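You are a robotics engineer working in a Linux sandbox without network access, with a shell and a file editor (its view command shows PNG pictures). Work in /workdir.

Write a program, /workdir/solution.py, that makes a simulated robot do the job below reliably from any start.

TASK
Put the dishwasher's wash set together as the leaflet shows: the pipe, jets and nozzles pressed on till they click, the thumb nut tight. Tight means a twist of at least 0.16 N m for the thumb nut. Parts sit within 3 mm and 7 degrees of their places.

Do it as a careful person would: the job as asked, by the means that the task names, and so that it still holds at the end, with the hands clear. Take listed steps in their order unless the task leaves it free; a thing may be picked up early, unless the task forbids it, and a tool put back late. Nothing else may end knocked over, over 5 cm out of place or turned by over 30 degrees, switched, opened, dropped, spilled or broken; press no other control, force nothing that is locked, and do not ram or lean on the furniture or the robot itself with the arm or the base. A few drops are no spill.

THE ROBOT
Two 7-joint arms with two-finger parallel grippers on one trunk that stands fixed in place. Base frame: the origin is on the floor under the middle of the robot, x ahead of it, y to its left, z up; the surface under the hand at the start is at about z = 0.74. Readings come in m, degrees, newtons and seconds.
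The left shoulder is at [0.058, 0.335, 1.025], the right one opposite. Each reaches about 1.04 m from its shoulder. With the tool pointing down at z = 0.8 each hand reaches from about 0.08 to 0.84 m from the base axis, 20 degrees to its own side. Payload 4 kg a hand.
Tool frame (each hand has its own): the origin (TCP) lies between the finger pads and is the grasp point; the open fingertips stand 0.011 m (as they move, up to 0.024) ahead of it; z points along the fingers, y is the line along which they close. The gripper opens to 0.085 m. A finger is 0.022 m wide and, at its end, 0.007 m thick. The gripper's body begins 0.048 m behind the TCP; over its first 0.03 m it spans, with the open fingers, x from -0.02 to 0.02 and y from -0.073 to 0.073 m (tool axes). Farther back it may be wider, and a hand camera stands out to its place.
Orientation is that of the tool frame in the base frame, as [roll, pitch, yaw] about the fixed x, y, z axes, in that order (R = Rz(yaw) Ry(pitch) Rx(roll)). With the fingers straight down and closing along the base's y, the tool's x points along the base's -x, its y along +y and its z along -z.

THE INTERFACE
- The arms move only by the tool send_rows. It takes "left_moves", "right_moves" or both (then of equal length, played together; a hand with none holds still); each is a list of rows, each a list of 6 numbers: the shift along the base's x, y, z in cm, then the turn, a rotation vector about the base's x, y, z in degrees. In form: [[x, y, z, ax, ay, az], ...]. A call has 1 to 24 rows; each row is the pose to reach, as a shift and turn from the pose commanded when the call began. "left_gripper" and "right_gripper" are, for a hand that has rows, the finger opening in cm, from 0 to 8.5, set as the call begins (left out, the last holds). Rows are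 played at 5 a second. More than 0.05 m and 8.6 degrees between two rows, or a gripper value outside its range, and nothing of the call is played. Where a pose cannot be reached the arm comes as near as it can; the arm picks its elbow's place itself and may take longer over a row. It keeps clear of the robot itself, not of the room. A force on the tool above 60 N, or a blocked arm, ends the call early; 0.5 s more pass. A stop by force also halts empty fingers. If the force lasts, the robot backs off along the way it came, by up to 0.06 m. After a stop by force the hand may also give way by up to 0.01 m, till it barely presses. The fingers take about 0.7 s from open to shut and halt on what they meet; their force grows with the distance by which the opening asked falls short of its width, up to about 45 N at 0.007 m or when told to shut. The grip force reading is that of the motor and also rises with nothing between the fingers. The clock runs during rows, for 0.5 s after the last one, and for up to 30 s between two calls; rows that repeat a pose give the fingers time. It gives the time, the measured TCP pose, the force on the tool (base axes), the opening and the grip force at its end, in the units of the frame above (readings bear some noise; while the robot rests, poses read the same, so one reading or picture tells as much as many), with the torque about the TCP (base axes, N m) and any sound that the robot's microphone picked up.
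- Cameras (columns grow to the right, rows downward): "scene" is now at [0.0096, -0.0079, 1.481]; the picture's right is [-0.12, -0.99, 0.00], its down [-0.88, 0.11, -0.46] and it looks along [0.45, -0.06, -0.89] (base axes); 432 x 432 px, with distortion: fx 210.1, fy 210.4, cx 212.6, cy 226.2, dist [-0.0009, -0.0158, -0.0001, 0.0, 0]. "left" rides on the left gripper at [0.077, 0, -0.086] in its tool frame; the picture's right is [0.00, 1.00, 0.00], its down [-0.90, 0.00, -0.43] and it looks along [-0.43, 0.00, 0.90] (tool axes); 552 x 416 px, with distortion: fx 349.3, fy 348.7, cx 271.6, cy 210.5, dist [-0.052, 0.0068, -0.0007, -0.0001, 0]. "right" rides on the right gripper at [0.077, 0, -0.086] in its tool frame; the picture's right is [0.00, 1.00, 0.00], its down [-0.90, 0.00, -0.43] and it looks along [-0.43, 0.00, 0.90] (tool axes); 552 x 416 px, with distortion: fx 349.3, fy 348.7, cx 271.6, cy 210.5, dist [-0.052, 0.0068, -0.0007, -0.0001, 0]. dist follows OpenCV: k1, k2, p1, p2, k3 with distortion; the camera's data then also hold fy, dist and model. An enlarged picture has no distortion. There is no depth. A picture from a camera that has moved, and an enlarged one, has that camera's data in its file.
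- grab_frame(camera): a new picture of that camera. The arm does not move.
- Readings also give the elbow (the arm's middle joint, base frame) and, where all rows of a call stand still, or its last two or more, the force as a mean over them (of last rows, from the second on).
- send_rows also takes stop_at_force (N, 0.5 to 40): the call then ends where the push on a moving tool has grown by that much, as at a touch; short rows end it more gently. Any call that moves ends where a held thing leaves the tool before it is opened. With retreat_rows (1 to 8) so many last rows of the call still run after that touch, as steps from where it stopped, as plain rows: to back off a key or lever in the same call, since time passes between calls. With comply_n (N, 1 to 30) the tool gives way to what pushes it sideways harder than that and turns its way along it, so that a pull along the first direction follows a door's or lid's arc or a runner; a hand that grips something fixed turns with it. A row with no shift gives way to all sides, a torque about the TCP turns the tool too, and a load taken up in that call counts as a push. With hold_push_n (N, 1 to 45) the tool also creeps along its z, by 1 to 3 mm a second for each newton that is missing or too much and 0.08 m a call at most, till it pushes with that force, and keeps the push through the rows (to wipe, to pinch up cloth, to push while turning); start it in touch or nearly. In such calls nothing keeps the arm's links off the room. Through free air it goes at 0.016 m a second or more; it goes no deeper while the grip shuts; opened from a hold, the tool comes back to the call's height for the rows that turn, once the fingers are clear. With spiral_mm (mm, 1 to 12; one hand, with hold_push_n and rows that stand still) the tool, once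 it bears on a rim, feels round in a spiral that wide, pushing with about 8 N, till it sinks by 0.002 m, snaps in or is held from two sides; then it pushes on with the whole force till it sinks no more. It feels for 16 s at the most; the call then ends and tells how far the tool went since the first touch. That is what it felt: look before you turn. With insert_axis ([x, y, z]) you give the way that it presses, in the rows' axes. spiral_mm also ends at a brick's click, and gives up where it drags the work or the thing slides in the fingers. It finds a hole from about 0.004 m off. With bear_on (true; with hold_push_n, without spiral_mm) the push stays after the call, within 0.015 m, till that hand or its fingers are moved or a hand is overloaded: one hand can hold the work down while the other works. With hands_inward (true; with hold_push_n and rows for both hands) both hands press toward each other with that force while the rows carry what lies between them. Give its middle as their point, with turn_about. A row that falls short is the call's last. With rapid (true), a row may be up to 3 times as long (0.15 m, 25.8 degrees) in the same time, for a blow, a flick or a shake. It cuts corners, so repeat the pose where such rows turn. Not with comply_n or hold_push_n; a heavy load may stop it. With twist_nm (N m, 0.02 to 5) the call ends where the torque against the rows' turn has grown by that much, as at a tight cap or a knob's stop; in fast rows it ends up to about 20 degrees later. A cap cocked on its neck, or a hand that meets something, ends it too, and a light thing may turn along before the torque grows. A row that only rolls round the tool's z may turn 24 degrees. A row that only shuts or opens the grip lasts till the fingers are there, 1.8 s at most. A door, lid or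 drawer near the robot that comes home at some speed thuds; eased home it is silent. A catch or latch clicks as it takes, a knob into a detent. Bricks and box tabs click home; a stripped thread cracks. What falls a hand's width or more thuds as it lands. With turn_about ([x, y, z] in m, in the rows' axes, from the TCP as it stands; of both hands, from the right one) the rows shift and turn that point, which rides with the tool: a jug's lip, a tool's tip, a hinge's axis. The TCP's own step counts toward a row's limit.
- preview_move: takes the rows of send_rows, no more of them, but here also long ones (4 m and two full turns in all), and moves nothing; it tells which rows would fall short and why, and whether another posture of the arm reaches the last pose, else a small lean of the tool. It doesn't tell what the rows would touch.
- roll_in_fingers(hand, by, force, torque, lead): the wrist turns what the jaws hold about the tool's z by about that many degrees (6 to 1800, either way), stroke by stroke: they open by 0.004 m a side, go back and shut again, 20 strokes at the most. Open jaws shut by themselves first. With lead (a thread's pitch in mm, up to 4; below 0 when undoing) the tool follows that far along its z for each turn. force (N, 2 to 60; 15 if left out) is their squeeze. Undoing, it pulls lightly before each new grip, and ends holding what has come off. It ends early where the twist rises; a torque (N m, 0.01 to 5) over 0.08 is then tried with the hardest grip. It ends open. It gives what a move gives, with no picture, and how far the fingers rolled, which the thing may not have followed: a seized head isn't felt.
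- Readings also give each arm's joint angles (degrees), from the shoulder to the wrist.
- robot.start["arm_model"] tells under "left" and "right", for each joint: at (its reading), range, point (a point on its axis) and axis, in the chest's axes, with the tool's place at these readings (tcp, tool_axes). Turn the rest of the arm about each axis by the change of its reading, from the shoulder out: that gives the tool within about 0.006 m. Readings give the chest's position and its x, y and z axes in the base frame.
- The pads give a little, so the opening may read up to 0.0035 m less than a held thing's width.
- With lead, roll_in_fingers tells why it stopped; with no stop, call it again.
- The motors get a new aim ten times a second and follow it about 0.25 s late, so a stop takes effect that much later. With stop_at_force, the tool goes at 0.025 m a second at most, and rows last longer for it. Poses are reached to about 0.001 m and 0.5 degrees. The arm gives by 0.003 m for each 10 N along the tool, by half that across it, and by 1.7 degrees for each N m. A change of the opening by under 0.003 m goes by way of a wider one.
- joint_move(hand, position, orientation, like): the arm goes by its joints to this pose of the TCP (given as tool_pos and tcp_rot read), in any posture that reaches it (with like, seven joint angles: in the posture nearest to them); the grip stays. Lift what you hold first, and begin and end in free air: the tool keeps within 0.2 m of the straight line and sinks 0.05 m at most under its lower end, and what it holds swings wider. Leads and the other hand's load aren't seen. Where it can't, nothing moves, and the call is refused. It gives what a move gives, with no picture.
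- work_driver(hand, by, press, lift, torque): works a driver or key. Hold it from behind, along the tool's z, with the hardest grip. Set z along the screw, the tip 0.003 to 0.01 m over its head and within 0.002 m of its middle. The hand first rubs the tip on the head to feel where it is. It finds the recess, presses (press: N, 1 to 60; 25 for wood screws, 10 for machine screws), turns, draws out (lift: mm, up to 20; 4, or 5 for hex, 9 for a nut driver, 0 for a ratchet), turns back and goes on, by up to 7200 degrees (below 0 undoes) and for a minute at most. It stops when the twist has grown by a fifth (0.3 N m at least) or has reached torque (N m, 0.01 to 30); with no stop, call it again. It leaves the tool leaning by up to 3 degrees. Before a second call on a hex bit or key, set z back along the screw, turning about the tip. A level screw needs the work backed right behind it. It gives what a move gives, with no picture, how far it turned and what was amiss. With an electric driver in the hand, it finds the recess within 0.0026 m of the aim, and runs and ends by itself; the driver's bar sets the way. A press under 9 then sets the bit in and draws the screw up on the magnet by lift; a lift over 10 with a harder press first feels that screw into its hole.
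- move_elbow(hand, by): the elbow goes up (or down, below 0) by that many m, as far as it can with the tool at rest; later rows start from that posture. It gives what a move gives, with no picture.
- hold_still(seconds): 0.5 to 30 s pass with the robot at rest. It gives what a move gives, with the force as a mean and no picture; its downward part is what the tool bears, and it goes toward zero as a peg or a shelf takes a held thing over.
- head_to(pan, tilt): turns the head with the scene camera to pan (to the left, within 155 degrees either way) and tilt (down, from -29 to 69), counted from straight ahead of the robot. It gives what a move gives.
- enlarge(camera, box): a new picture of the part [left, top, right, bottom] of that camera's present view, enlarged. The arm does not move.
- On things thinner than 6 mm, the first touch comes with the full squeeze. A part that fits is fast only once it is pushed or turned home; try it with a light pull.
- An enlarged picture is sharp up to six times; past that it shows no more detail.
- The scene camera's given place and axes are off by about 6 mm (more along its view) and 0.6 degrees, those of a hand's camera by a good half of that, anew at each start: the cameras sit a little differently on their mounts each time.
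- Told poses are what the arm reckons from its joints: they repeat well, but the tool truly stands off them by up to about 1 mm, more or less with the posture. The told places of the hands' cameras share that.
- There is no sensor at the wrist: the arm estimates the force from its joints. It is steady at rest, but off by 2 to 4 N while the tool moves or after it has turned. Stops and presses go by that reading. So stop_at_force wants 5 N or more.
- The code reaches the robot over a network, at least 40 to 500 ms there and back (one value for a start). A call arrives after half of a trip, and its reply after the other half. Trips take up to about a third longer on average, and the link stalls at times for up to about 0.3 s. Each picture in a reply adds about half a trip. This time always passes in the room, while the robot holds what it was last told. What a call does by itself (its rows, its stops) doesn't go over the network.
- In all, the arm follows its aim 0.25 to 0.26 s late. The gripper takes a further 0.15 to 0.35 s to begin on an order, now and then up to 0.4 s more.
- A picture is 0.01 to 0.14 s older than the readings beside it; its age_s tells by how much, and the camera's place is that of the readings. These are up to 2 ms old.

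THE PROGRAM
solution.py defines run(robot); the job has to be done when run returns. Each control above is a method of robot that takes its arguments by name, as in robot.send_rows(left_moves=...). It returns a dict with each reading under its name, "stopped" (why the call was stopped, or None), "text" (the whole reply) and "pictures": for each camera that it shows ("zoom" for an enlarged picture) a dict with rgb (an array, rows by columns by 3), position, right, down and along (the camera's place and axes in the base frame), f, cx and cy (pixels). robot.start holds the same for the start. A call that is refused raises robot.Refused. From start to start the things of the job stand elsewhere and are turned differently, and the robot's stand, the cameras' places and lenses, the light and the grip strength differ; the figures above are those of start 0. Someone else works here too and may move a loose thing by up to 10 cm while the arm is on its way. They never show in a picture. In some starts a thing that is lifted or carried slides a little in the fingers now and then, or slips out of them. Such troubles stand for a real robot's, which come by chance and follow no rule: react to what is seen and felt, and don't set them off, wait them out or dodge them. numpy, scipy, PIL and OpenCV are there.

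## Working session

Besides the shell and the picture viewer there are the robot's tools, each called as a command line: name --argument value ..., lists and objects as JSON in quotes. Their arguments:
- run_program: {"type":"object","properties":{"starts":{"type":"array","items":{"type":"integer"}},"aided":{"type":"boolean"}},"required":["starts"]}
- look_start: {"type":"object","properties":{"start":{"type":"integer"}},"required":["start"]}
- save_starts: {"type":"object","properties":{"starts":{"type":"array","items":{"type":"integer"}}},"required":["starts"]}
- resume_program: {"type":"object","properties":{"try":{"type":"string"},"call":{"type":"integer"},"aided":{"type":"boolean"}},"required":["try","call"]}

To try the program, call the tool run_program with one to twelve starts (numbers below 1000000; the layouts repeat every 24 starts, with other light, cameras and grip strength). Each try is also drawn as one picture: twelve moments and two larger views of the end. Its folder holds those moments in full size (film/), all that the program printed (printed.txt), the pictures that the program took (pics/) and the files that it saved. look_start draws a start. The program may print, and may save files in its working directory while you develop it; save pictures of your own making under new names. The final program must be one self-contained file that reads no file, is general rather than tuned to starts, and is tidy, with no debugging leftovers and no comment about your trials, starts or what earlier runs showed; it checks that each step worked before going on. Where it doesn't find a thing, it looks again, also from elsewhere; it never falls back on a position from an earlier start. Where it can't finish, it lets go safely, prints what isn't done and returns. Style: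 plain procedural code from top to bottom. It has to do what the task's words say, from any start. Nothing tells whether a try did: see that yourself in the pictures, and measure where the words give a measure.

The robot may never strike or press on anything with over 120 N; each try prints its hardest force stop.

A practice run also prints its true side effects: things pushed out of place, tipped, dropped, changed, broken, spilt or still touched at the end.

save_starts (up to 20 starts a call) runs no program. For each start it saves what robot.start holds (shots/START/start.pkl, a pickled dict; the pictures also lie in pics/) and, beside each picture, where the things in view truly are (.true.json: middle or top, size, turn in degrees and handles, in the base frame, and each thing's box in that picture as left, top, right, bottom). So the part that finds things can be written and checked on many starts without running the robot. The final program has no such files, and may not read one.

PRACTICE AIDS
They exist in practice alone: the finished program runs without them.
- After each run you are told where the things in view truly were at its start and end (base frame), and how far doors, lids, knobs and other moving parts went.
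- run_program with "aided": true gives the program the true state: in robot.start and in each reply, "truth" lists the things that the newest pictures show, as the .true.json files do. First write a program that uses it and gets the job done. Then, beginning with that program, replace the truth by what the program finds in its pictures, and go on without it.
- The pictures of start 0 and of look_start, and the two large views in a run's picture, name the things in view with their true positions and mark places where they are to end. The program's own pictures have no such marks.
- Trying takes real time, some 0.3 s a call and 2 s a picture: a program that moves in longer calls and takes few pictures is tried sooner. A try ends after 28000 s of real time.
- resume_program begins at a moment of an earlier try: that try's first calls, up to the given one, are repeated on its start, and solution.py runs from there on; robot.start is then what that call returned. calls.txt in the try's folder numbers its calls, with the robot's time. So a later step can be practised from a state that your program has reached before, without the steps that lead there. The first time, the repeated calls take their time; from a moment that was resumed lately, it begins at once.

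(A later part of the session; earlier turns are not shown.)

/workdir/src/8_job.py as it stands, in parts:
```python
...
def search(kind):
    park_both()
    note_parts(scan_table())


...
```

```bash
cd /workdir; cat src/7_handling.py src/8_job.py src/9_debug.py
```

```text
# ---------------------------------------------------------------- measuring parts closely

def fit_part(view, kind, guesses, freedom, solids=()):
    """Like fit_place, for a part whose outline depends on where it is."""
    place, quality = guesses[len(guesses) // 2], 0.0
    for _ in range(2):
        place, quality = fit_place(view, in_sight(view, part_outline(view, kind, place), place, solids), guesses, freedom)
    return place, quality


def seated_above(height):
    """What stands higher than this on the plate, and so may hide things."""
    return [points[points[:, 2] > height] for points in solids_of([thing for thing in world["things"] if thing["seated"]])]


def measure_loose(hand, kind, place):
    """The exact place of the loose part that is thought to be here, or None if it isn't."""
    view = take_close_up(hand, middle_of(kind, place), radius_of(kind) + (0.04 if kind in ARMS else 0.025))
    freedom, solids = [0.002, 0.002, 0, 0, 0, 0 if is_round(kind) else 3], seated_above(middle_of(kind, place)[2])
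    place, quality = fit_part(view, kind, spread_out(place, 0.012, 0.001), freedom, solids)
    if kind == "basket":
        place, quality = fit_part(view, kind, [turn_to_handle(view, place)], freedom, solids)
    dbg("measured", kind, place, quality)  #dbg
    return place if quality > 0.55 else None


def measure_held(hand, load):
    """Note how the part sits in the fingers, where it may have slid; returns the view, or None."""
    tool, kind = tool_now(hand), load["kind"]
    place = tool @ load["hold"]
    view = take_close_up(hand, middle_of(kind, place), radius_of(kind) + 0.02)
    guesses = [frame((0, 0, z * MM)) @ place @ frame((x * MM, 0, 0)) for z in np.roll(np.arange(-26, 5), -11) for x in range(-2, 3)]
    seen, quality = fit_part(view, kind, guesses, [0.001, 0.0005, 0.001, 0, 2, 0])
    dbg("held", kind, (np.linalg.inv(place) @ seen)[:3, 3] * 1000, turn_between(frame(), np.linalg.inv(place) @ seen)[1], quality)  #dbg
    if quality < 0.55:
        return None
    load["hold"] = np.linalg.inv(tool) @ seen
    return dict(view, robot=view["robot"] + solids_of([dict(kind=kind, place=seen)]))


def note_swing(hand, kind, direction):
    """Note that a spray arm points this way, as this hand's camera sees it."""
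    world["swing"][kind] += wrap(heading(direction) - heading(on_plate(hand)[:, 0]) - world["swing"][kind], 180)
    note_seated()


def measure_stud(view, kind, index):
    """The seat of a jet or nozzle as this close view shows it, or None."""
    hand = view["camera"]
    seat = seat_of(hand, kind, index)
    outline = in_sight(view, stud_outline(view, kind, seat), seat)
    guesses = [seat @ frame((x * MM, y * MM, 0)) for x in np.arange(-1.5, 1.6, 0.5) for y in np.arange(-10, 10.1, 0.4)]
    place, quality = fit_place(view, outline, guesses, [0.001, 0.001, 0, 0, 0, 0])
    dbg("stud", len(outline), np.linalg.inv(seat) @ place, quality)  #dbg
    if quality < 0.65 or len(outline) < 60:
        return None
    note_swing(hand, CARRIER[kind], (place - on_plate(hand, SPINDLE))[:, 3])
    return place


def measure_plate(hand, load):
    """Where this hand finds the plate in the arm's present posture, or None if it isn't there."""
    view, plate = take_picture(hand), on_plate(hand)
    solids = seated_above(plate[2, 3] + 0.001) + solids_of([dict(kind=load["kind"], place=tool_now(hand) @ load["hold"])])
    outline = in_sight(view, plate_outline(), plate, solids)
    place, quality = fit_place(view, outline, [plate], [0.0005, 0.0005, 0.0003, 0, 0, 0.15])
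    dbg("plate", len(outline), np.linalg.inv(plate) @ place, quality)  #dbg
    return plate if len(outline) < 20 else place if quality > 0.55 else None


def measure_swing(view, arm):
    """Note how far a spray arm has turned on the spindle; tells whether the view shows that."""
    hand, outline = view["camera"], [bar_outline(arm)[::2]]
    place = seat_of(hand, arm, 0)
    for kind, index in world["done"]:
        if CARRIER.get(kind) == arm:
            seat = seat_of(hand, kind, index)
            outline.append(moved(np.linalg.inv(place) @ seat, part_outline(view, kind, seat)[::2]))
    seen, _ = fit_place(view, np.vstack(outline), [place @ frame(yaw=yaw) for yaw in np.arange(-90, 90, 0.3)], [0, 0, 0, 0, 0, 1])
    outline = in_sight(view, np.vstack(outline), seen, seated_above(place[2, 3] + 0.04))
    seen, quality = fit_place(view, outline, [seen], [0.0005, 0.0005, 0.0005, 0, 0, 1])
    dbg("swing", arm, len(outline), np.linalg.inv(place) @ seen, quality)  #dbg
    if quality > 0.6:
        note_swing(hand, arm, seen[:, 0])
    return quality > 0.6


def look_at_arms(hand, arms, load=None):
    """Measure the swing of these spray arms from above; tells whether that worked."""
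    bring_in(hand)
    points = np.vstack([moved(seat_of(hand, arm, 0), bar_outline(arm)[:, 0]) for arm in arms])
    for yaws in (wrist_roll(hand) / 2 + np.array([-30, 0, 30]), (-120, -60, 60, 120)):
        score, pose = viewpoint(hand, points, 0.28, yaws)
        if score > 0 and travel(hand, pose, None if load else WIDE_OPEN, load):
            view = take_picture(hand)
            if all([measure_swing(view, arm) for arm in arms]):
                return True
    return False


def measure_height(hand, kind, index):
    """How far above its seat a part is, or None if it doesn't show there."""
    seat, entry = seat_of(hand, kind, index), PARTS[kind]["entry"]
    view = take_close_up(hand, middle_of(kind, seat), radius_of(kind) + 0.025 + entry * MM / 3)
    swings = np.arange(-12, 12.1, 0.4) if kind in ARMS or kind in CARRIER else [0]
    heights = np.arange(-10 if kind == "nut" else -2, entry + 3)
    guesses = [about_spindle(hand, swing, z * MM) @ seat
               for z in np.roll(heights, len(heights) // 2 + heights[0]) for swing in swings]
    freedom = [0.0004, 0.001 if kind in CARRIER else 0.0004, 0.002, 0, 0, 0 if is_round(kind) else 3]
    hiding = [] if kind == "nut" else seated_above(moved(seat, bounds_of(kind)[:, 1])[:, 2].max() + 0.002)
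    place, quality = fit_part(view, kind, guesses, freedom, hiding)
    dbg("seated", kind, (np.linalg.inv(seat) @ place), quality)  #dbg
    if quality < 0.6:
        return None
    if kind in ARMS or kind in CARRIER:
        note_swing(hand, CARRIER.get(kind, kind), place[:, 0] if kind in ARMS else (place - on_plate(hand, SPINDLE))[:, 3])
    return place[2, 3] - seat[2, 3]


# ---------------------------------------------------------------- handling parts

def holds(hand, width):
    return abs(reading(hand, "finger_gap") - width + 0.001) < 0.0035


def height_above(hand, pose):
    return reading(hand, "tool_pos")[2] - pose[2]


def grip_at(hand, pose, width):
    """Lower the open hand from above to this pose and shut it; tells whether it holds that width."""
    above = raised(pose, 0.75 * height_above(hand, pose))
    way = straight(aim_of(hand), above) + straight(above, pose)
    if not send(hand, way, width + FINGER_PLAY, stop_at_force=12)["stopped"]:
        set_gap(hand, 0)
    dbg("gripped", (tool_now(hand)[:3, 3] - pose[:3]) * 1000, reading(hand, "finger_gap") * 1000, reading(hand, "wrist_force"))  #dbg
    return holds(hand, width)


def let_go(hand, width, rise):
    set_gap(hand, width + FINGER_PLAY)
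    glide(hand, raised(aim_of(hand), rise))


def pick_up(kind, plan):
    """Look at the part closely, grip it and lift it; returns the load, or None."""
    hand, width, expected = plan["hand"], plan["width"], plan["source"]["place"]
    bring_in(hand)
    if not travel(hand, raised(plan["pick"], HOVER), min(WIDE_OPEN, width + 0.04)):
        return None
    note_parts(take_picture(hand))
    thing = nearest_loose(kind, expected, 0.02)
    place = measure_loose(hand, kind, thing["place"]) if thing else None
    if place is None:
        forget(thing)
        return None
    turn = 0 if is_round(kind) else wrap(heading(place[:, 0]) - heading(expected[:, 0]), 180)
    thing["place"] = place = frame(place[:3, 3], heading(expected[:, 0]) + turn)
    pose = pose_of(place @ np.linalg.inv(expected) @ tool_frame(plan["pick"]))
    if abs(turn) > 8 or strain(hand, pose) > 1.05 or clearance(hand, [pose], width + FINGER_PLAY, obstacles(thing)) < 0.002:
        return None
    if not grip_at(hand, pose, width):
        let_go(hand, max(width, reading(hand, "finger_gap") - FINGER_PLAY / 2), HOVER)
        return None
    forget(thing)
    if is_round(kind):
        place = frame(place[:3, 3], pose[3])
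    load = dict(kind=kind, width=width, hold=np.linalg.inv(tool_now(hand)) @ place)
    load["hold"][1, 3] = 0
    glide(hand, raised(pose, HOVER))
    return load


def pose_for(load, place, near):
    """The hand's pose, close to the planned one, that brings its load to this place."""
    grip = np.linalg.inv(load["hold"])
    spin = wrap(near[3] - pose_of(place @ grip)[3])
    spin = spin if is_round(load["kind"]) else 180 * round(spin / 180)
    pose = pose_of(place @ frame(yaw=spin) @ grip)
    pose[:3] += (place - tool_frame(pose) @ load["hold"])[:3, 3]
    return pose


def carry(hand, load, pose):
    """Take the load to a pose through free air; tells whether it got there."""
    return holds(hand, load["width"]) and travel(hand, pose, load=load) and holds(hand, load["width"])


def set_down(hand, load, place, near):
    pose = pose_for(load, place, near)
    if carry(hand, load, raised(pose, HOVER)):
        glide(hand, raised(pose, -0.001), stop_at_force=8)
        let_go(hand, load["width"], HOVER)
        remember(load["kind"], place)


def push_home(hand, kind, goal, drop, attempt):
    """Lower the held part into its seat, feeling round if it lands on a rim; tells whether it went in."""
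    clicks, entry = PARTS[kind].get("clicks"), PARTS[kind]["entry"] * MM

    def went_in(reply):
        dbg("pushed", (reading(hand, "tool_pos") - goal[:3]) * 1000, "drop", drop * 1000, reply.get("heard"))  #dbg
        if clicks:
            return any(sound in str(reply.get("heard")) for sound in ("snap", "click"))
        return height_above(hand, goal) < drop + max(0.003, entry / 4)

    above, bottom = raised(goal, entry + 0.008), raised(goal, -0.02 if clicks else drop - 0.001)
    way = [*straight(aim_of(hand), above), above, *straight(above, bottom)]
    if went_in(send(hand, way, stop_at_force=13 + attempt if clicks else 9)):
        return True
    if kind in CARRIER or reading(hand, "finger_gap") < 0.003:
        return False
    return went_in(send(hand, [aim_of(hand)] * 2, hold_push_n=14 if clicks else 9, spiral_mm=3, insert_axis=[0, 0, -1]))


def put_on(plan, load, index):
    """Carry the part to its seat and push it home; the hand keeps hold of it."""
    hand, kind, rise = plan["hand"], load["kind"], plan["target"]["rise"]
    for attempt, aside in enumerate([0, 0, 0.8, -0.8, 1.5, -1.5] if kind in CARRIER else [0, 1, -1]):
        hover = raised(pose_for(load, seat_of(hand, kind, index), plan["put"]), rise)
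        if kind in CARRIER:
            hover[:3] -= toward(hover[3]) * (0.002 + rise * np.tan(np.radians(max(0, hover[4]))))
        view = carry(hand, load, hover) and measure_held(hand, load)
        if not view:
            return False
        if kind in CARRIER:
            seat = measure_stud(view, kind, index)
            if seat is None:
                look_at_arms(hand, [CARRIER[kind]], load)
                continue
        else:
            plate = measure_plate(hand, load)
            if plate is None:
                world["plate_for"].clear()
                return False
            seat = plate @ np.linalg.inv(on_plate(hand)) @ seat_of(hand, kind, index)
        if push_home(hand, kind, pose_for(load, frame(aside * MM * toward(hover[3])) @ seat, hover), plan["drop"], attempt):
            return True
        glide(hand, raised(aim_of(hand), hover[2] - aim_of(hand)[2]))
    return False


def leave_seated(plan, load, index):
    """Let go of the part in its seat and look at it; one that hangs on its way down is pushed on."""
    hand, kind = plan["hand"], load["kind"]
    home = pose_for(load, seat_of(hand, kind, index), aim_of(hand))
    if kind in CARRIER:
        glide(hand, raised(aim_of(hand), home[2] - aim_of(hand)[2]))
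    for _ in range(3):
        let_go(hand, load["width"], max(0.05, plan["target"]["rise"]) - height_above(hand, home))
        height = measure_height(hand, kind, index)
        if height is None or height < 0.004 or PARTS[kind].get("clicks"):
            return True
        if grip_at(hand, raised(home, max(height, plan["drop"])), load["width"]):
            send(hand, [aim_of(hand)] * 2, hold_push_n=9, spiral_mm=2, insert_axis=[0, 0, -1])
    return False


def straighten_arms():
    """Turn the spray arms, by a jet or a nozzle, to where the leaflet has them; tells whether they are there."""
    for attempt in range(8):
        hand = min(world["plate_for"], key=lambda hand: np.linalg.norm(SHOULDER[hand] - world["plate"][:3, 3]) + 0.1 * (hand in world["parked"]))
        seen = look_at_arms(hand, list(ARMS)[::-1])
        turns = {kind: wrap(ARMS[arm] - world["swing"][arm], 180) for kind, arm in CARRIER.items()}
        dbg("STRAIGHTEN", *turns.values())  #dbg
        plans = [(kind, plan_swing(kind)) for kind in turns if seen and abs(turns[kind]) > 0.7 + 0.1 * attempt]
        kind, plan = next((pair for pair in plans if pair[1]), (None, None))
        if plan is None:
            break
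        hand, width = plan["hand"], plan["width"]
        bring_in(hand)
        if travel(hand, raised(plan["pick"], 0.04), width + FINGER_PLAY):
            if grip_at(hand, plan["pick"], width):
                swing_hand(hand, np.clip(turns[kind], -25, 25), 2, stop_at_force=12)
            let_go(hand, width, 0.04)
    return all(abs(turn) < 7 for turn in turns.values())


def turn_nut(hand, first, sweep):
    """One stroke with the nut in the fingers; tells whether it took the full twist, and took it twice more."""
    for _ in range(4):
        left = sweep / 2 + wrap(aim_of(hand)[3] - first[3] + sweep / 2)
        if left < 3 or not swing_hand(hand, -left, sink=left / 360 * NUT_PITCH + 0.0007, twist_nm=NUT_TWIST)["stopped"]:
            break
        if all("torque" in str(swing_hand(hand, -8, 1.2, twist_nm=NUT_TWIST)["stopped"]) for _ in range(2)):
            return True
    return False


def tighten_nut():
    """Screw the nut down stroke by stroke; tells whether it is all the way down and tight."""
    plan = plan_strokes()
    dbg("strokes", *(plan or []))  #dbg
    if plan is None:
        return False
    hand, first, sweep = plan
    width, lead = PARTS["nut"]["grip"][0] * MM, sweep / 360 * NUT_PITCH
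    bring_in(hand)
    if not travel(hand, raised(first, 0.04), width + FINGER_PLAY):
        return False
    height, tight = 0.0, False
    for _ in range(int(2 * NUT_TRAVEL / lead)):
        if not grip_at(hand, raised(first, height), width):
            break
        tight = turn_nut(hand, first, sweep)
        set_gap(hand, width + FINGER_PLAY)
        seen = measure_height(hand, "nut", 0)
        height = max(height - lead if seen is None else seen, -NUT_TRAVEL)
        if tight:
            break
        swing_hand(hand, sweep / 2 - wrap(aim_of(hand)[3] - first[3] + sweep / 2))
    dbg("NUT", tight, height * 1000)  #dbg
    let_go(hand, width, 0.04)
    return tight and height < 0.0025 - NUT_TRAVEL


# ---------------------------------------------------------------- the job

def begin(robot):
    world.update(robot=robot, reading=robot.start, things=[], done=[], parked=set(), plate_for={}, swing=dict(ARMS),
                 correction={camera: np.zeros(9) for camera in ("scene", *SIDE)})
    world["aim"] = {hand: tool_now(hand) for hand in SIDE}


def search(kind):
    park_both()
    note_parts(scan_table())


def mount(kind, index):
    """Bring a part of this kind into its seat; tells whether it sits there."""
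    for _ in range(8):
        if not world["plate_for"] and not survey():
            return False
        plan = plan_step(kind, index)
        if plan is None:
            search(kind)
            continue
        hand, load = plan["hand"], pick_up(kind, plan)
        if load is None:
            continue
        if plan.get("relay"):
            set_down(hand, load, plan["target"]["place"], plan["put"])
        elif put_on(plan, load, index):
            return leave_seated(plan, load, index)
        elif holds(hand, load["width"]):
            set_down(hand, load, plan["source"]["place"], plan["pick"])
        else:
            dbg("DROPPED", kind, pose_of(tool_now(hand)))  #dbg
            command("hold_still", seconds=1)
            take_picture(hand)
            search(kind)
    return False


def run(robot):
    begin(robot)
    for kind, index in STEPS:
        dbg_state((kind, index))  #dbg
        if not mount(kind, index):
            print("not done", kind, index)
            break
        world["done"].append((kind, index))
        note_seated()
    else:
        dbg_state("tighten")  #dbg
        print("tight", tighten_nut())
        dbg_state("straighten")  #dbg
        print("straight", straighten_arms())
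    park_both()
    dbg_state("end")  #dbg
# ---- development only
import pickle, time, os, traceback
DBG = dict(n=0, k=0, out=".", quiet=False, notes=[], log=None)
def fmt(v):
    if isinstance(v, np.ndarray) and v.shape == (4, 4):
        return "<%.1f %.1f %.1f y%.1f t%.1f>" % (*(v[:3, 3] * 1000), heading(v[:, 0]), np.degrees(np.arccos(np.clip(v[2, 2], -1, 1))))
    if isinstance(v, np.ndarray) and v.shape == (5,):
        return "[%.1f %.1f %.1f y%.0f t%.0f]" % (*(v[:3] * 1000), wrap(v[3]), v[4])
    if isinstance(v, np.ndarray) and v.ndim: return "(" + " ".join(fmt(x) for x in v) + ")"
    if isinstance(v, (float, np.floating, np.ndarray)): return "%.3g" % round(float(v), 4)
    return str(v)
def dbg(*a):
    if not DBG["quiet"]:
        with open(DBG["out"] + "/log.txt", "a") as f: print("%d %.0f" % (DBG["n"], world["reading"]["t"]), *map(fmt, a), file=f)
def dbg_call(name, arguments, reply):
    DBG["n"] += 1
    if DBG["log"] is None: DBG["log"] = open("calls.pkl", "wb"); pickle.dump(world["robot"].start, DBG["log"])
    if DBG["log"]:
        r = dict(reply); r["pictures"] = {k: dict(p, rgb=cv2.imencode(".png", p["rgb"])[1].tobytes()) for k, p in (reply.get("pictures") or {}).items()}
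        pickle.dump((name, arguments, r), DBG["log"]); DBG["log"].flush()
    if "left_tool_pos" in reply:
        known = ('tool_pos', 'tcp_rot', 'wrist_force', 'torque', 'finger_gap', 'finger_force', 'joint angles', 'elbow', 'chest position', 'chest axes', 'head pan, tilt', 'mean force')
        extra = [l[:110] for l in reply["text"].split("\n") if l and not l.split(":")[0].endswith(known) and not l.startswith("t:") and "joints allow" not in l and "mean force" not in l]
        opts = {k: v for k, v in arguments.items() if not k.endswith(("moves", "gripper"))}
        h = arguments.get("hand") or ("left" if "left_moves" in arguments else "right")
        if extra or opts:
            dbg("   >", name if name != "send_rows" else "", opts, pose_of(tool_now(h)), "F", reading(h, "wrist_force"), "T", reading(h, "torque"), "gap", reading(h, "finger_gap") * 1000, *extra)
def dbg_save(im, tag):
    DBG["k"] += 1
    if not DBG["quiet"]: cv2.imwrite("%s/d%03d_%03d_%s.jpg" % (DBG["out"], DBG["n"], DBG["k"], tag), im[..., ::-1], [1, 88])
def dbg_dots(im, uv, col):
    for u, v in uv:
        if abs(u) < 5e3 and abs(v) < 5e3: cv2.circle(im, (int(u * 16), int(v * 16)), 14, col, -1, cv2.LINE_AA, 4)
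def dbg_fit(views, segs, ok):
    i = 0
    tag = [f.name for f in traceback.extract_stack() if f.name not in ("dbg_fit", "fit_edges", "fit_place", "<listcomp>", "<genexpr>")][-1]
    for v, s in zip(views, segs):
        im = v["rgb"].copy(); k = ok[i:i + len(s)]; i += len(s)
        dbg_dots(im, s[k, 0], (0, 255, 255)); dbg_dots(im, s[~k, 0], (255, 0, 255)); dbg_save(im, tag)
def dbg_note(kind, score, place):
    if place is not None: DBG["notes"].append("%s %.2f (%.0f %.0f)" % (kind, score, *(place[:2, 3] * 1000)))
def dbg_things(view):
    dbg("seen", view["camera"], "; ".join(DBG["notes"])); DBG["notes"] = []
    im = (view["rgb"] * (.6 + .4 * open_sight(view)[..., None])).astype(np.uint8)
    for t in world["things"]:
        for s in solids_of([t]):
            s = s[(s - view["frame"][:3, 3]) @ view["frame"][:3, 2] > 0.02]
            if len(s) > 2: cv2.polylines(im, [cv2.convexHull(np.clip(project(view, s), -9999, 9999).round().astype(np.int32))], True, (255, 0, 255), 1)
        u = project(view, t["place"][:3, 3])
        if abs(u).max() < 3000: cv2.putText(im, t["kind"], (int(u[0]) + 12, int(u[1])), 0, .4, (255, 255, 255), 1)
    dbg_save(im, "things")
def dbg_state(tag):
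    dbg("=====", tag)
    if DBG["log"]: pickle.dump({k: v for k, v in world.items() if k not in ("robot", "reading")}, open("state%03d.pkl" % DBG["n"], "wb"))
def resume(robot):
    import base64
    import zlib
    state, pictures = pickle.loads(zlib.decompress(base64.b64decode(STATE)))
    robot.start["pictures"] = pictures
    begin(robot)
    world.update(state)
```

```bash
cd /workdir; for s in 2 3 7; do echo "--- $s"; sed -n '/===== tighten/,/NUT/p' runs/017_start$s/log.txt | grep -v "stop_at_force" | sed 's/; the commanded.*//; s/(right hand): the torque grew by the amount asked/TQ/; s/(left hand): the torque grew by the amount asked/TQ/' | cut -c1-170 | head -75 | tail -42; done
```

```text
--- 2
262 563    >  {'twist_nm': 0.35} [480.1 -2.4 970.5 y-12 t0] F (-2.1 -2.3 0.8) T (0.25 -0.37 0.14) gap 26.7
264 564 seated nut <-0.4 -0.0 -0.4 y0.0 t0.0> 0.932
267 574 gripped (0.139 0.278 0.377) 26.7 (-0.1 0.6 -0.3)
268 580    >  {'twist_nm': 0.35} [479.8 -2.1 970.4 y-12 t-0] F (-1.4 -0.4 2) T (0.07 -0.41 0.02) gap 26.7
270 581 seated nut <-0.3 -0.1 -1.0 y0.0 t0.0> 0.917
273 590 gripped (-0.161 -0.122 0.823) 26.7 (1.9 0.5 0.4)
274 598    >  {'twist_nm': 0.35} [480.0 -2.3 970.1 y-12 t0] F (-4.7 -1.4 -0.2) T (0.02 -0.71 0.08) gap 26.7
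276 599 seated nut <-0.4 -0.0 -1.6 y0.0 t0.0> 0.932
279 608 gripped (-0.061 0.0779 0.126) 26.7 (0.2 -1.7 -2.4)
280 616    >  {'twist_nm': 0.35} [479.8 -2.1 968.8 y24 t0] F (-3 -1.4 -0.5) T (0.11 -0.66 0.28) gap 26.7 stopped in row 21 TQ
281 618    >  {'twist_nm': 0.35} [479.9 -2.1 968.8 y16 t-0] F (0.5 1.6 0.9) T (-0.2 0 -0.05) gap 26.7
282 620    >  {'twist_nm': 0.35} [479.9 -2.2 968.7 y-12 t0] F (-0.9 0.7 -0.1) T (-0.34 -0.02 0.09) gap 26.7
284 621 seated nut <-0.3 -0.0 -2.3 y0.0 t0.0> 0.917
287 631 gripped (0.339 -0.0221 0.0707) 26.7 (-0.1 0 -1.5)
288 638    >  {'twist_nm': 0.35} [479.7 -2.1 968.6 y-12 t-0] F (-1.4 -2.6 -2.5) T (0.28 -0.33 0.18) gap 26.7
290 640 seated nut <-0.5 -0.0 -2.6 y0.0 t0.0> 0.939
293 649 gripped (0.539 -0.0221 0.685) 26.7 (0 0.1 0.5)
294 655    >  {'twist_nm': 0.35} [479.6 -2.2 968.6 y-12 t0] F (-3.7 -0.9 1.6) T (0.12 -0.63 -0.05) gap 26.7
296 656 seated nut <-0.3 -0.1 -3.6 y0.0 t0.0> 0.932
299 666 gripped (0.239 -0.122 0.687) 26.7 (1 2.1 0.3)
300 674    >  {'twist_nm': 0.35} [479.9 -2.2 967.6 y-12 t-0] F (-3 -4 -1.2) T (0.41 -0.55 0.23) gap 26.7
302 676 seated nut <-0.4 0.1 -4.3 y0.0 t0.0> 0.939
305 685 gripped (0.639 -0.222 0.726) 26.7 (1.7 -0.9 0.3)
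306 691    >  {'twist_nm': 0.35} [479.4 -2.3 966.8 y-12 t-0] F (-4.4 -2.7 -1.2) T (0.07 -0.5 0.09) gap 26.7
308 692 seated nut <-0.6 0.1 -4.9 y0.0 t0.0> 0.924
311 701 gripped (0.039 -0.0221 0.618) 26.7 (-2.9 0.4 1.8)
312 708    >  {'twist_nm': 0.35} [480.0 -2.2 966.5 y-12 t-0] F (-0.2 -2.8 1.2) T (0.26 -0.13 0.25) gap 26.7
314 709 seated nut <-0.6 0.0 -5.5 y0.0 t0.0> 0.932
317 718 gripped (0.039 -0.0221 0.796) 26.7 (-0.3 -2.6 0.2)
318 726    >  {'twist_nm': 0.35} [480.1 -2.2 965.7 y-12 t-0] F (-2.2 -1.2 0.7) T (0.06 -0.26 0.28) gap 26.7
320 728 seated nut <-0.5 -0.2 -6.0 y0.0 t0.0> 0.924
323 737 gripped (0.139 -0.322 1.31) 26.7 (-0.5 0.1 0.3)
324 745    >  {'twist_nm': 0.35} [479.9 -2.4 965.8 y20 t-0] F (-2.4 -0.5 -1.2) T (-0.03 -0.47 0.22) gap 26.7 stopped in row 21 TQ
325 747    >  {'twist_nm': 0.35} [479.9 -2.4 965.8 y12 t-0] F (0 -0.4 1.2) T (0.07 -0.07 0.11) gap 26.7
326 749    >  {'twist_nm': 0.35} [480.0 -2.2 965.5 y-12 t-0] F (0.9 -0.5 0.2) T (-0.1 0.26 -0.13) gap 26.7
328 750 seated nut <-0.3 -0.0 -6.5 y0.0 t0.0> 0.924
331 760 gripped (0.739 -0.322 1.7) 26.7 (0.5 -0.9 0.3)
332 768    >  {'twist_nm': 0.35} [479.4 -2.2 965.6 y-3 t-0] F (-3 -0.3 -2.3) T (-0.18 -0.63 -0.1) gap 26.7 stopped in row 24 TQ
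333 771    >  {'twist_nm': 0.35} [479.4 -2.1 965.6 y-10 t-0] F (0.8 0.3 0.8) T (0.07 0.14 0.08) gap 26.7 stopped in row 7 TQ
334 774    >  {'twist_nm': 0.35} [479.4 -2.1 965.6 y-16 t-0] F (-0.2 0.2 0.4) T (-0.03 0.02 0.08) gap 26.7 stopped in row 7 TQ
336 776 seated nut <-0.5 -0.1 -7.0 y0.0 t0.0> 0.932
336 776 NUT True -6.96
--- 3
319 697    >  {'twist_nm': 0.35} [714.7 37.9 972.9 y-63 t37] F (1.1 -1.4 2.2) T (0.03 0.25 0.04) gap 26.6
321 699 seated nut <-0.1 0.5 -3.1 y-0.0 t0.0> 0.871
324 706 gripped (0.807 -0.143 1.74) 26.6 (1.6 -1.8 -1.1)
325 710    >  {'twist_nm': 0.35} [714.7 37.3 971.9 y-59 t37] F (-2.1 1.5 -2.3) T (-0.27 -0.53 0.44) gap 26.6 stopped in row 12 TQ
326 712    >  {'twist_nm': 0.35} [715.5 37.5 971.9 y-68 t37] F (0.8 -1.1 2.6) T (0.29 0.13 -0.08) gap 26.6
328 713 seated nut <0.1 0.5 -3.5 y-0.0 t0.0> 0.917
331 721 gripped (0.707 -0.0426 2.95) 26.6 (0.4 -0.6 1)
332 724    >  {'twist_nm': 0.35} [715.0 37.6 972.5 y-63 t37] F (-0.5 -1.7 1.3) T (0.17 -0.23 0.31) gap 26.6
334 726 seated nut <0.1 0.3 -3.4 y-0.0 t0.0> 0.901
337 733 gripped (0.607 0.0574 2.42) 26.6 (-1.5 -1.6 -1.4)
338 736    >  {'twist_nm': 0.35} [715.1 37.8 972.3 y-63 t37] F (1.8 1.7 1) T (-0.33 0 -0.02) gap 26.6
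340 738 seated nut <-0.2 0.6 -4.1 y-0.0 t0.0> 0.864
343 745 gripped (0.607 0.157 2.07) 26.6 (0.8 0.6 -2.5)
344 748    >  {'twist_nm': 0.35} [715.1 37.5 971.5 y-63 t37] F (-1.1 -2.3 -0.4) T (0.3 -0.32 0.29) gap 26.6
346 750 seated nut <0.1 0.6 -4.1 y-0.0 t0.0> 0.841
349 757 gripped (0.507 0.0574 2.78) 26.6 (-1.5 0.3 -0.1)
350 760    >  {'twist_nm': 0.35} [714.9 37.8 972.0 y-63 t37] F (-0.7 -0.7 1) T (0.01 -0.14 0.28) gap 26.6
352 762 seated nut <0.1 0.6 -4.7 y-0.0 t0.0> 0.849
355 769 gripped (0.407 0.257 2.81) 26.6 (-1.6 -0.4 0.5)
356 774    >  {'twist_nm': 0.35} [715.0 37.6 971.5 y-63 t37] F (1.5 -0.7 -0.5) T (-0.23 -0.05 0.09) gap 26.6
358 776 seated nut <0.2 0.6 -4.6 y-0.0 t0.0> 0.871
361 783 gripped (1.01 0.157 2.75) 26.6 (-1.1 0.1 1)
362 787    >  {'twist_nm': 0.35} [715.2 37.5 971.3 y-63 t37] F (-1.8 -1.7 2.7) T (0.1 -0.34 0.31) gap 26.6
364 788 seated nut <-0.1 0.4 -5.2 y-0.0 t0.0> 0.879
367 795 gripped (0.807 0.0574 2.49) 26.6 (-1.2 3.5 -0.6)
368 798    >  {'twist_nm': 0.35} [711.4 32.6 970.5 y-9 t37] F (-0.9 -1.2 -0.2) T (-0.01 -0.03 0.23) gap 26.6 stopped in row 6 TQ
369 800    >  {'twist_nm': 0.35} [711.5 33.8 970.5 y-16 t37] F (0.1 -0.4 1.3) T (0.26 0.04 0.07) gap 26.6
370 803    >  {'twist_nm': 0.35} [715.0 37.6 970.5 y-63 t37] F (0.6 -1.6 -0.7) T (0.07 -0.18 0.37) gap 26.6 stopped in row 7 TQ
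371 805    >  {'twist_nm': 0.35} [715.5 37.8 970.6 y-70 t37] F (-0.2 1.5 -0.7) T (-0.45 0.04 -0.18) gap 26.6
373 807 seated nut <0.0 0.4 -5.3 y-0.0 t0.0> 0.841
376 814 gripped (0.807 0.257 3.6) 26.6 (-0.7 1 1.3)
377 817    >  {'twist_nm': 0.35} [715.1 37.0 971.5 y-63 t37] F (-1.1 -0.3 1.6) T (0.01 -0.19 0.27) gap 26.6
379 819 seated nut <-0.2 0.5 -5.9 y-0.0 t0.0> 0.871
382 826 gripped (0.307 -0.143 4.16) 26.6 (-4 2.5 -1.6)
383 828    >  {'twist_nm': 0.35} [710.9 30.6 971.5 y5 t37] F (2.1 -1.5 2.1) T (0.39 0.45 0.23) gap 26.6 stopped in row 4 TQ
384 830    >  {'twist_nm': 0.35} [710.8 31.9 971.6 y-3 t37] F (-1.1 1.2 -0.2) T (-0.2 -0.13 -0.09) gap 26.6
385 833    >  {'twist_nm': 0.35} [711.6 35.3 971.4 y-29 t37] F (0.3 -1.8 -1.6) T (0.15 -0.27 0.43) gap 26.6 stopped in row 4 TQ
386 835    >  {'twist_nm': 0.35} [712.4 35.8 971.3 y-37 t37] F (-0.1 -2 1.3) T (0.16 0.07 0.13) gap 26.6
387 837    >  {'twist_nm': 0.35} [714.7 38.0 971.3 y-63 t37] F (-1.9 1 1.1) T (-0.17 -0.3 0.13) gap 26.6
389 838 seated nut <-0.1 0.6 -6.1 y-0.0 t0.0> 0.856
392 846 gripped (0.407 0.157 4.55) 26.6 (-1.2 0.5 1.6)
393 851    >  {'twist_nm': 0.35} [714.7 37.7 971.9 y-63 t37] F (0.8 -1.3 -0.1) T (0.02 -0.22 0.28) gap 26.6
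--- 7
325 589    >  {'twist_nm': 0.35} [460.8 -19.4 972.1 y138 t0] F (-1.3 1 -0.2) T (-0.16 -0.35 0.01) gap 28.3
326 595    >  {'twist_nm': 0.35} [460.8 -19.3 971.4 y-10 t0] F (-2.6 -3.4 3.7) T (0.41 -0.32 0.09) gap 28.1
328 596 seated nut <-0.4 0.4 -4.3 y0.0 t0.0> 0.939
331 604 gripped (0.383 0.301 3.45) 28.1 (1.3 0.6 0.6)
332 610    >  {'twist_nm': 0.35} [460.9 -19.2 971.1 y-10 t0] F (-4.4 -2.3 4.1) T (0.12 -0.88 0.1) gap 28.1
334 611 seated nut <-0.3 0.5 -4.6 y0.0 t0.0> 0.917
337 619 gripped (0.683 0.0012 3.68) 28.1 (0 0.3 0.6)
338 623    >  {'twist_nm': 0.35} [460.8 -20.1 971.3 y87 t0] F (-1.7 -2.3 0.1) T (0.16 -0.5 0.3) gap 27.6 stopped in row 12 TQ
339 625    >  {'twist_nm': 0.35} [460.7 -20.0 971.3 y79 t0] F (-0.8 0.7 -0.2) T (-0.05 -0.08 -0.13) gap 27.6
340 630    >  {'twist_nm': 0.35} [460.5 -19.3 971.0 y-11 t0] F (-0.8 -0.9 2.6) T (-0.07 -0.07 0.15) gap 26.8
342 631 seated nut <-0.6 0.5 -5.3 y0.0 t0.0> 0.932
345 640 gripped (0.383 0.201 3.98) 26.8 (1.8 2.3 -0.1)
346 645    >  {'twist_nm': 0.35} [460.7 -19.3 970.7 y70 t-0] F (-3.2 -3.1 -0.1) T (0.2 -0.64 0.26) gap 26.8 stopped in row 15 TQ
347 647    >  {'twist_nm': 0.35} [460.7 -19.2 970.6 y61 t0] F (-0.7 0.9 -0.5) T (-0.04 -0.02 -0.01) gap 26.8
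348 650    >  {'twist_nm': 0.35} [460.7 -19.1 970.4 y-11 t0] F (1.2 -0.3 3.4) T (0.04 0.16 0.08) gap 26.8
350 651 seated nut <-0.5 0.5 -6.0 y0.0 t0.0> 0.924
353 659 gripped (0.183 0.201 4.49) 26.8 (1.1 -0.4 1.8)
354 664    >  {'twist_nm': 0.35} [460.8 -19.1 970.7 y81 t-0] F (-3.5 0.5 -0.1) T (-0.25 -0.64 0.26) gap 26.8 stopped in row 13 TQ
355 667    >  {'twist_nm': 0.35} [460.8 -19.1 970.7 y74 t0] F (0.9 -0.4 0.4) T (0.1 0.11 0.12) gap 26.8
356 670    >  {'twist_nm': 0.35} [461.1 -19.2 970.4 y-10 t0] F (-0.3 -0.6 1.8) T (-0.06 -0.13 -0.11) gap 26.8
358 671 seated nut <-0.6 0.5 -6.7 y0.0 t0.0> 0.947
361 679 gripped (0.483 0.101 5.15) 26.8 (-1.1 -3.7 0.7)
362 684    >  {'twist_nm': 0.35} [460.6 -19.2 970.3 y18 t-0] F (-3.3 -1.4 0.7) T (0.18 -0.72 0.03) gap 26.8 stopped in row 22 TQ
363 688    >  {'twist_nm': 0.35} [460.6 -19.2 970.3 y11 t-0] F (0.4 0.7 0.1) T (-0.05 0.08 0.23) gap 26.8
364 689    >  {'twist_nm': 0.35} [460.7 -19.2 970.0 y-9 t-0] F (0.6 -0.6 1.3) T (-0.17 0.13 0.29) gap 28.3
366 690 seated nut <-0.4 0.4 -7.3 y0.0 t0.0> 0.939
369 698 gripped (-0.017 0.301 5.66) 28.3 (-0.7 -1 0.4)
370 701    >  {'twist_nm': 0.35} [460.1 -18.6 971.0 y134 t-0] F (-0.4 -0.9 -0.4) T (0.03 -0.09 0.17) gap 27.1 stopped in row 7 TQ
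371 702    >  {'twist_nm': 0.35} [460.0 -18.6 970.9 y132 t-0] F (1.3 0.9 1.9) T (-0.08 0.13 0.15) gap 27.6 stopped in row 3 TQ
372 704    >  {'twist_nm': 0.35} [459.8 -18.1 970.8 y125 t0] F (-1.5 -0.2 -1.5) T (-0.04 -0.28 0.28) gap 28.3
373 708    >  {'twist_nm': 0.35} [459.7 -18.9 970.0 y-10 t-0] F (-2.6 -3.4 0.8) T (0.15 -0.49 0.33) gap 28.3
375 710 seated nut <-0.4 0.5 -7.4 y0.0 t0.0> 0.932
378 718 gripped (-0.617 0.701 5.76) 28.3 (-1.5 -1.7 2.2)
379 720    >  {'twist_nm': 0.35} [459.7 -18.2 971.2 y136 t-0] F (-0.5 1 -0.5) T (-0.11 -0.2 0.47) gap 26.8 stopped in row 6 TQ
380 723    >  {'twist_nm': 0.35} [460.2 -18.5 971.1 y128 t0] F (-0.6 -2 -0.4) T (0.04 -0.14 0.33) gap 28.1
381 728    >  {'twist_nm': 0.35} [459.6 -18.9 969.9 y-11 t-0] F (-0.9 -2.4 1.3) T (-0.06 -0.23 0.28) gap 28.3
383 729 seated nut <-0.5 0.4 -7.3 y0.0 t0.0> 0.947
386 737 gripped (-0.817 0.601 5.76) 28.3 (-0.5 -3.1 1.2)
387 738    >  {'twist_nm': 0.35} [459.4 -18.9 971.1 y164 t-0] F (-0.4 -0.7 -0.2) T (0.08 -0.2 0.07) gap 28.8 stopped in row 3 TQ
388 741    >  {'twist_nm': 0.35} [459.4 -18.8 971.1 y156 t-0] F (-0.9 -1 1.1) T (0.06 -0.26 0.05) gap 28.8
389 742    >  {'twist_nm': 0.35} [460.1 -18.7 971.2 y134 t-0] F (0.9 1 -1.1) T (-0.1 0.03 0.26) gap 27.1 stopped in row 5 TQ
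390 745    >  {'twist_nm': 0.35} [460.0 -18.2 971.2 y127 t-0] F (-0.2 0.1 0.6) T (0.06 -0.13 0.3) gap 28.3
```

```bash
cd /workdir; cat dev/lib.py dev/build.py; cat dev/x_nuthead.py | head -50; for s in 2 3 7; do cat runs/017_start$s/printed.txt | tail -5; done
```

```text
# exec this to get the program's functions offline
import glob,pickle,os,shutil,sys,json
for _f in sorted(glob.glob('/workdir/src/[1-9]_*.py')): exec(compile(open(_f).read(),_f,'exec'))
np.set_printoptions(precision=4,suppress=True,linewidth=200)
def outdir(d='/tmp/o'):
    shutil.rmtree(d,ignore_errors=True);os.makedirs(d);DBG.update(out=d,log=False,n=0,k=0)
def load_calls(run):
    f=open(f'/workdir/runs/{run}/calls.pkl','rb');start=pickle.load(f);C=[]
    while True:
        try: c=pickle.load(f)
        except Exception: break
        C.append(c)
    return start,C
def decode(r):
    return dict(r,pictures={k:dict(p,rgb=cv2.imdecode(np.frombuffer(p['rgb'],np.uint8),1)) if isinstance(p['rgb'],bytes) else p for k,p in r.get('pictures',{}).items()})
class EndOfLog(BaseException): pass
class Replay:
    class Refused(Exception): pass
    def __init__(s,start,C): s.start=start;s.C=C;s.i=0
    def __getattr__(s,name):
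        def f(**kw):
            if s.i>=len(s.C) or s.C[s.i][0]!=name: raise EndOfLog(f'call {s.i+1}: {name}')
            s.i+=1;return decode(s.C[s.i-1][2])
        return f
def mont(ims,cols,fn='/tmp/a.png',sc=1):
    ims=[cv2.resize(i,None,fx=sc,fy=sc,interpolation=cv2.INTER_AREA) for i in ims]
    h=max(i.shape[0] for i in ims);w=max(i.shape[1] for i in ims);M=np.zeros((h*((len(ims)+cols-1)//cols),w*cols,3),np.uint8)
    for k,i in enumerate(ims): M[k//cols*h:k//cols*h+i.shape[0],k%cols*w:k%cols*w+i.shape[1]]=i
    cv2.imwrite(fn,M[...,::-1])
# build.py final | dev [extra.py ...] [state=runs/x/stateNNN.pkl]
import glob,sys,base64
mode=sys.argv[1]
s=''.join(open(p).read() for p in sorted(glob.glob('/workdir/src/[1-8]_*.py')))
if mode=='final':
    s='\n'.join(l for l in s.split('\n') if not l.rstrip().endswith('#dbg')).rstrip()+'\n';assert 'dbg' not in s.lower()
else:
    s+='\n'+open('/workdir/src/9_debug.py').read()
    for a in sys.argv[2:]:
        if a.startswith('state='): 
            import pickle,zlib,os
            pics=pickle.load(open(os.path.dirname(a[6:])+'/calls.pkl','rb'))['pictures']
            s+='\nSTATE=%r\n'%base64.b64encode(zlib.compress(pickle.dumps((pickle.load(open(a[6:],'rb')),{k:dict(p,rgb=p['rgb']*0) for k,p in pics.items()}))))
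        else: s+='\n'+open(a).read()
compile(s,'solution.py','exec');open('/workdir/solution.py','w').write(s);print(len(s.split('\n')),'lines')
def run(robot):
    resume(robot); hand="right"
    def show(tag):
        print(tag, "%.1f"%world["reading"]["t"], fmt(pose_of(tool_now(hand))), "yaw %.2f"%pose_of(tool_now(hand))[3], "F", reading(hand,"wrist_force"), "T", reading(hand,"torque"), "gap %.1f"%(1000*reading(hand,"finger_gap")), reading(hand,"finger_force"), (world["reading"].get("stopped") or "")[:70], world["reading"].get("heard",""))
    def height():
        seat=seat_of(hand,"nut",0)
        view=take_close_up(hand,middle_of("nut",seat),0.03)
        outline=in_sight(view,part_outline(view,"nut",seat),seat)
        p,q=fit_place(view,outline,[seat@frame((0,0,z*MM)) for z in np.arange(-14,8,.5)],[.0003,.0003,.002,0,0,0])
        world["z"]=(p[2,3]-on_plate(hand)[2,3])*1000
        print("   nut z %.2f q %.2f"%((p[2,3]-on_plate(hand)[2,3])*1000,q))
    def roll(deg,dz,step,**o):
        n=int(np.ceil(abs(deg)/step))
        r=command("send_rows",**{hand+"_moves":[[0,0,100*dz*(i+1)/n,0,0,deg*(i+1)/n] for i in range(n)]},**o)
        world["aim"][hand]=tool_now(hand) if r["stopped"] else tool_frame(aim_of(hand)+[0,0,dz,deg,0])
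        return r
tight True
straight True
tight True
straight True
tight False
straight True
```

```bash
cd /workdir; cat > dev/stat.py <<'E'
# stat.py runs... : short digest of logs
import sys,re,collections
for run in sys.argv[1:]:
    L=open(run+'/log.txt').read().split('\n')
    print('##',run,open(run+'/printed.txt').read().strip().replace('\n',' | ')[-300:],'| t',L[-2].split()[1])
    step='';cnt=collections.Counter();Q=collections.defaultdict(list)
    for l in L:
        w=l.split()
        if len(w)<3: continue
        k=w[2]
        if k=='=====':
            if cnt['plan']>1 or cnt['pushed']>1 or cnt['held']>1: print('   ',step,dict(cnt))
            step=' '.join(w[3:]);cnt=collections.Counter()
        if k in('plan','pushed','held'): cnt[k]+=1
        if k in('measured','held','stud','plate','seated','swing') and w[3]!='score':
            q=float(w[-1]);Q[k].append(q)
            if q<0.72: print('    LOW',step,l[:110])
        if k=='held':
            v=[float(x) for x in re.search(r'\((.*)\)',l).group(1).split()]
            if max(map(abs,v))>2.5: print('    slid',l[:90])
        if re.search('DROPPED|relay|crack|thud|left the tool|Refused|fell short|blocked|SEARCH|RIGHT',l): print('    !',step,re.sub(r'F \(.*?\) T \(.*?\)','',l)[:200])
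        if k=='route' and float(w[6])>float(w[4])+4: print('    route',step,l[:120])
        if k=='NUT': print('   ',l)
    print('    minq',{k:min(v) for k,v in Q.items()})
E
python dev/stat.py runs/017_*
```

```text
## runs/017_start2 tight True | straight True | t 802
    LOW ('basket', 1) 54 123 plate 6 <-0.0 0.0 0.0 y-0.0 t0.0> 0
    route ('ring', 0) 88 208 route left 13 cost 25.6 room 23.8 strain 1.2 to [480.0 -3.2 998.7 y-117 t-0]
    LOW ('ring', 0) 91 212 plate 0 <-0.0 0.0 0.0 y-0.0 t0.0> 0
    ('ring', 0) {'plan': 3, 'held': 1, 'pushed': 1}
    LOW ('wash arm', 0) 104 242 plate 0 <-0.0 0.0 0.0 y-0.0 t0.0> 0
    slid 142 318 held jet (-1.15 -0.231 -2.69) -0.462 0.972
    LOW ('spacer', 0) 170 371 plate 0 <-0.0 0.0 0.0 y-0.0 t0.0> 0
    ('nozzle', 3) {'plan': 1, 'held': 2, 'pushed': 2}
    336 776 NUT True -6.96
    minq {'measured': 0.902, 'held': 0.885, 'plate': 0.0, 'seated': 0.81, 'stud': 0.896, 'swing': 0.872}
## runs/017_start3 tight True | straight True | t 946
    LOW ('basket', 1) 54 123 plate 0 <0.0 0.0 0.0 y-0.0 t0.0> 0
    slid 66 152 held pipe (-0.582 -0.357 -5.94) 0.0907 0.857
    LOW ('pipe', 0) 67 152 plate 0 <0.0 0.0 0.0 y-0.0 t0.0> 0
    LOW ('wash arm', 0) 88 199 measured wash arm <636.1 322.4 740.0 y6.1 t0.0> 0.494
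    LOW ('wash arm', 0) 101 215 measured wash arm <634.5 321.6 740.0 y5.9 t0.0> 0.58
    ('wash arm', 0) {'plan': 2, 'held': 1, 'pushed': 1}
    slid 161 349 held jet (-0.273 0.05 -2.73) -0.782 0.987
    LOW ('rinse arm', 0) 188 410 held rinse arm (-0.709 0.0733 -5.77) -0.294 0.662
    slid 188 410 held rinse arm (-0.709 0.0733 -5.77) -0.294 0.662
    slid 215 466 held nozzle (-0.191 -0.281 -3.24) 0.0784 1
    route ('nozzle', 3) 235 513 route left 24 cost 60.2 room 6.19 strain 0.239 to [496.3 -382.4 839.6 y-75 t36]
    route ('nozzle', 3) 242 532 route left 13 cost 49.9 room 12.8 strain 0.169 to [797.2 42.2 991.0 y-13 t36]
    LOW ('nozzle', 3) 249 547 seated nozzle <-2.4 -23.3 6.0 y-12.0 t0.0> 0
    425 915 NUT True -7
    minq {'measured': 0.494, 'held': 0.662, 'plate': 0.0, 'seated': 0.0, 'stud': 0.781, 'swing': 0.805}
## runs/017_start7 tight False | straight True | t 867
    LOW ('basket', 0) 39 73 plate 0 <0.0 0.0 0.0 y-0.0 t0.0> 0
    ('pipe', 0) {'plan': 3, 'held': 1, 'pushed': 1}
    LOW ('ring', 0) 90 169 plate 0 <0.0 0.0 0.0 y-0.0 t0.0> 0
    LOW ('wash arm', 0) 103 195 plate 0 <0.0 0.0 0.0 y-0.0 t0.0> 0
    slid 115 217 held jet (-1.35 0.0176 -2.92) -0.109 1
    slid 128 239 held jet (-0.61 -0.0105 -2.62) -0.195 0.987
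    slid 178 315 held spacer (-0.805 -0.0703 -3.21) 0.436 0.844
    LOW ('spacer', 0) 179 315 plate 0 <0.0 0.0 0.0 y-0.0 t0.0> 0
    ('spacer', 0) {'plan': 2, 'held': 1, 'pushed': 1}
    LOW ('rinse arm', 0) 187 329 measured rinse arm <702.7 -318.9 740.0 y109.4 t0.0> 0.483
    ('rinse arm', 0) {'plan': 2, 'held': 1, 'pushed': 1}
    ! tighten 422 820    >  {'twist_nm': 0.35} [458.6 -14.1 974.8 y156 t-0]  gap 0 stopped in row 4 (right hand): the held thing left the tool; the commanded pose is now the measured one
    431 842 NUT False -7
    minq {'measured': 0.483, 'held': 0.844, 'plate': 0.0, 'seated': 0.844, 'stud': 0.896, 'swing': 0.865}
```

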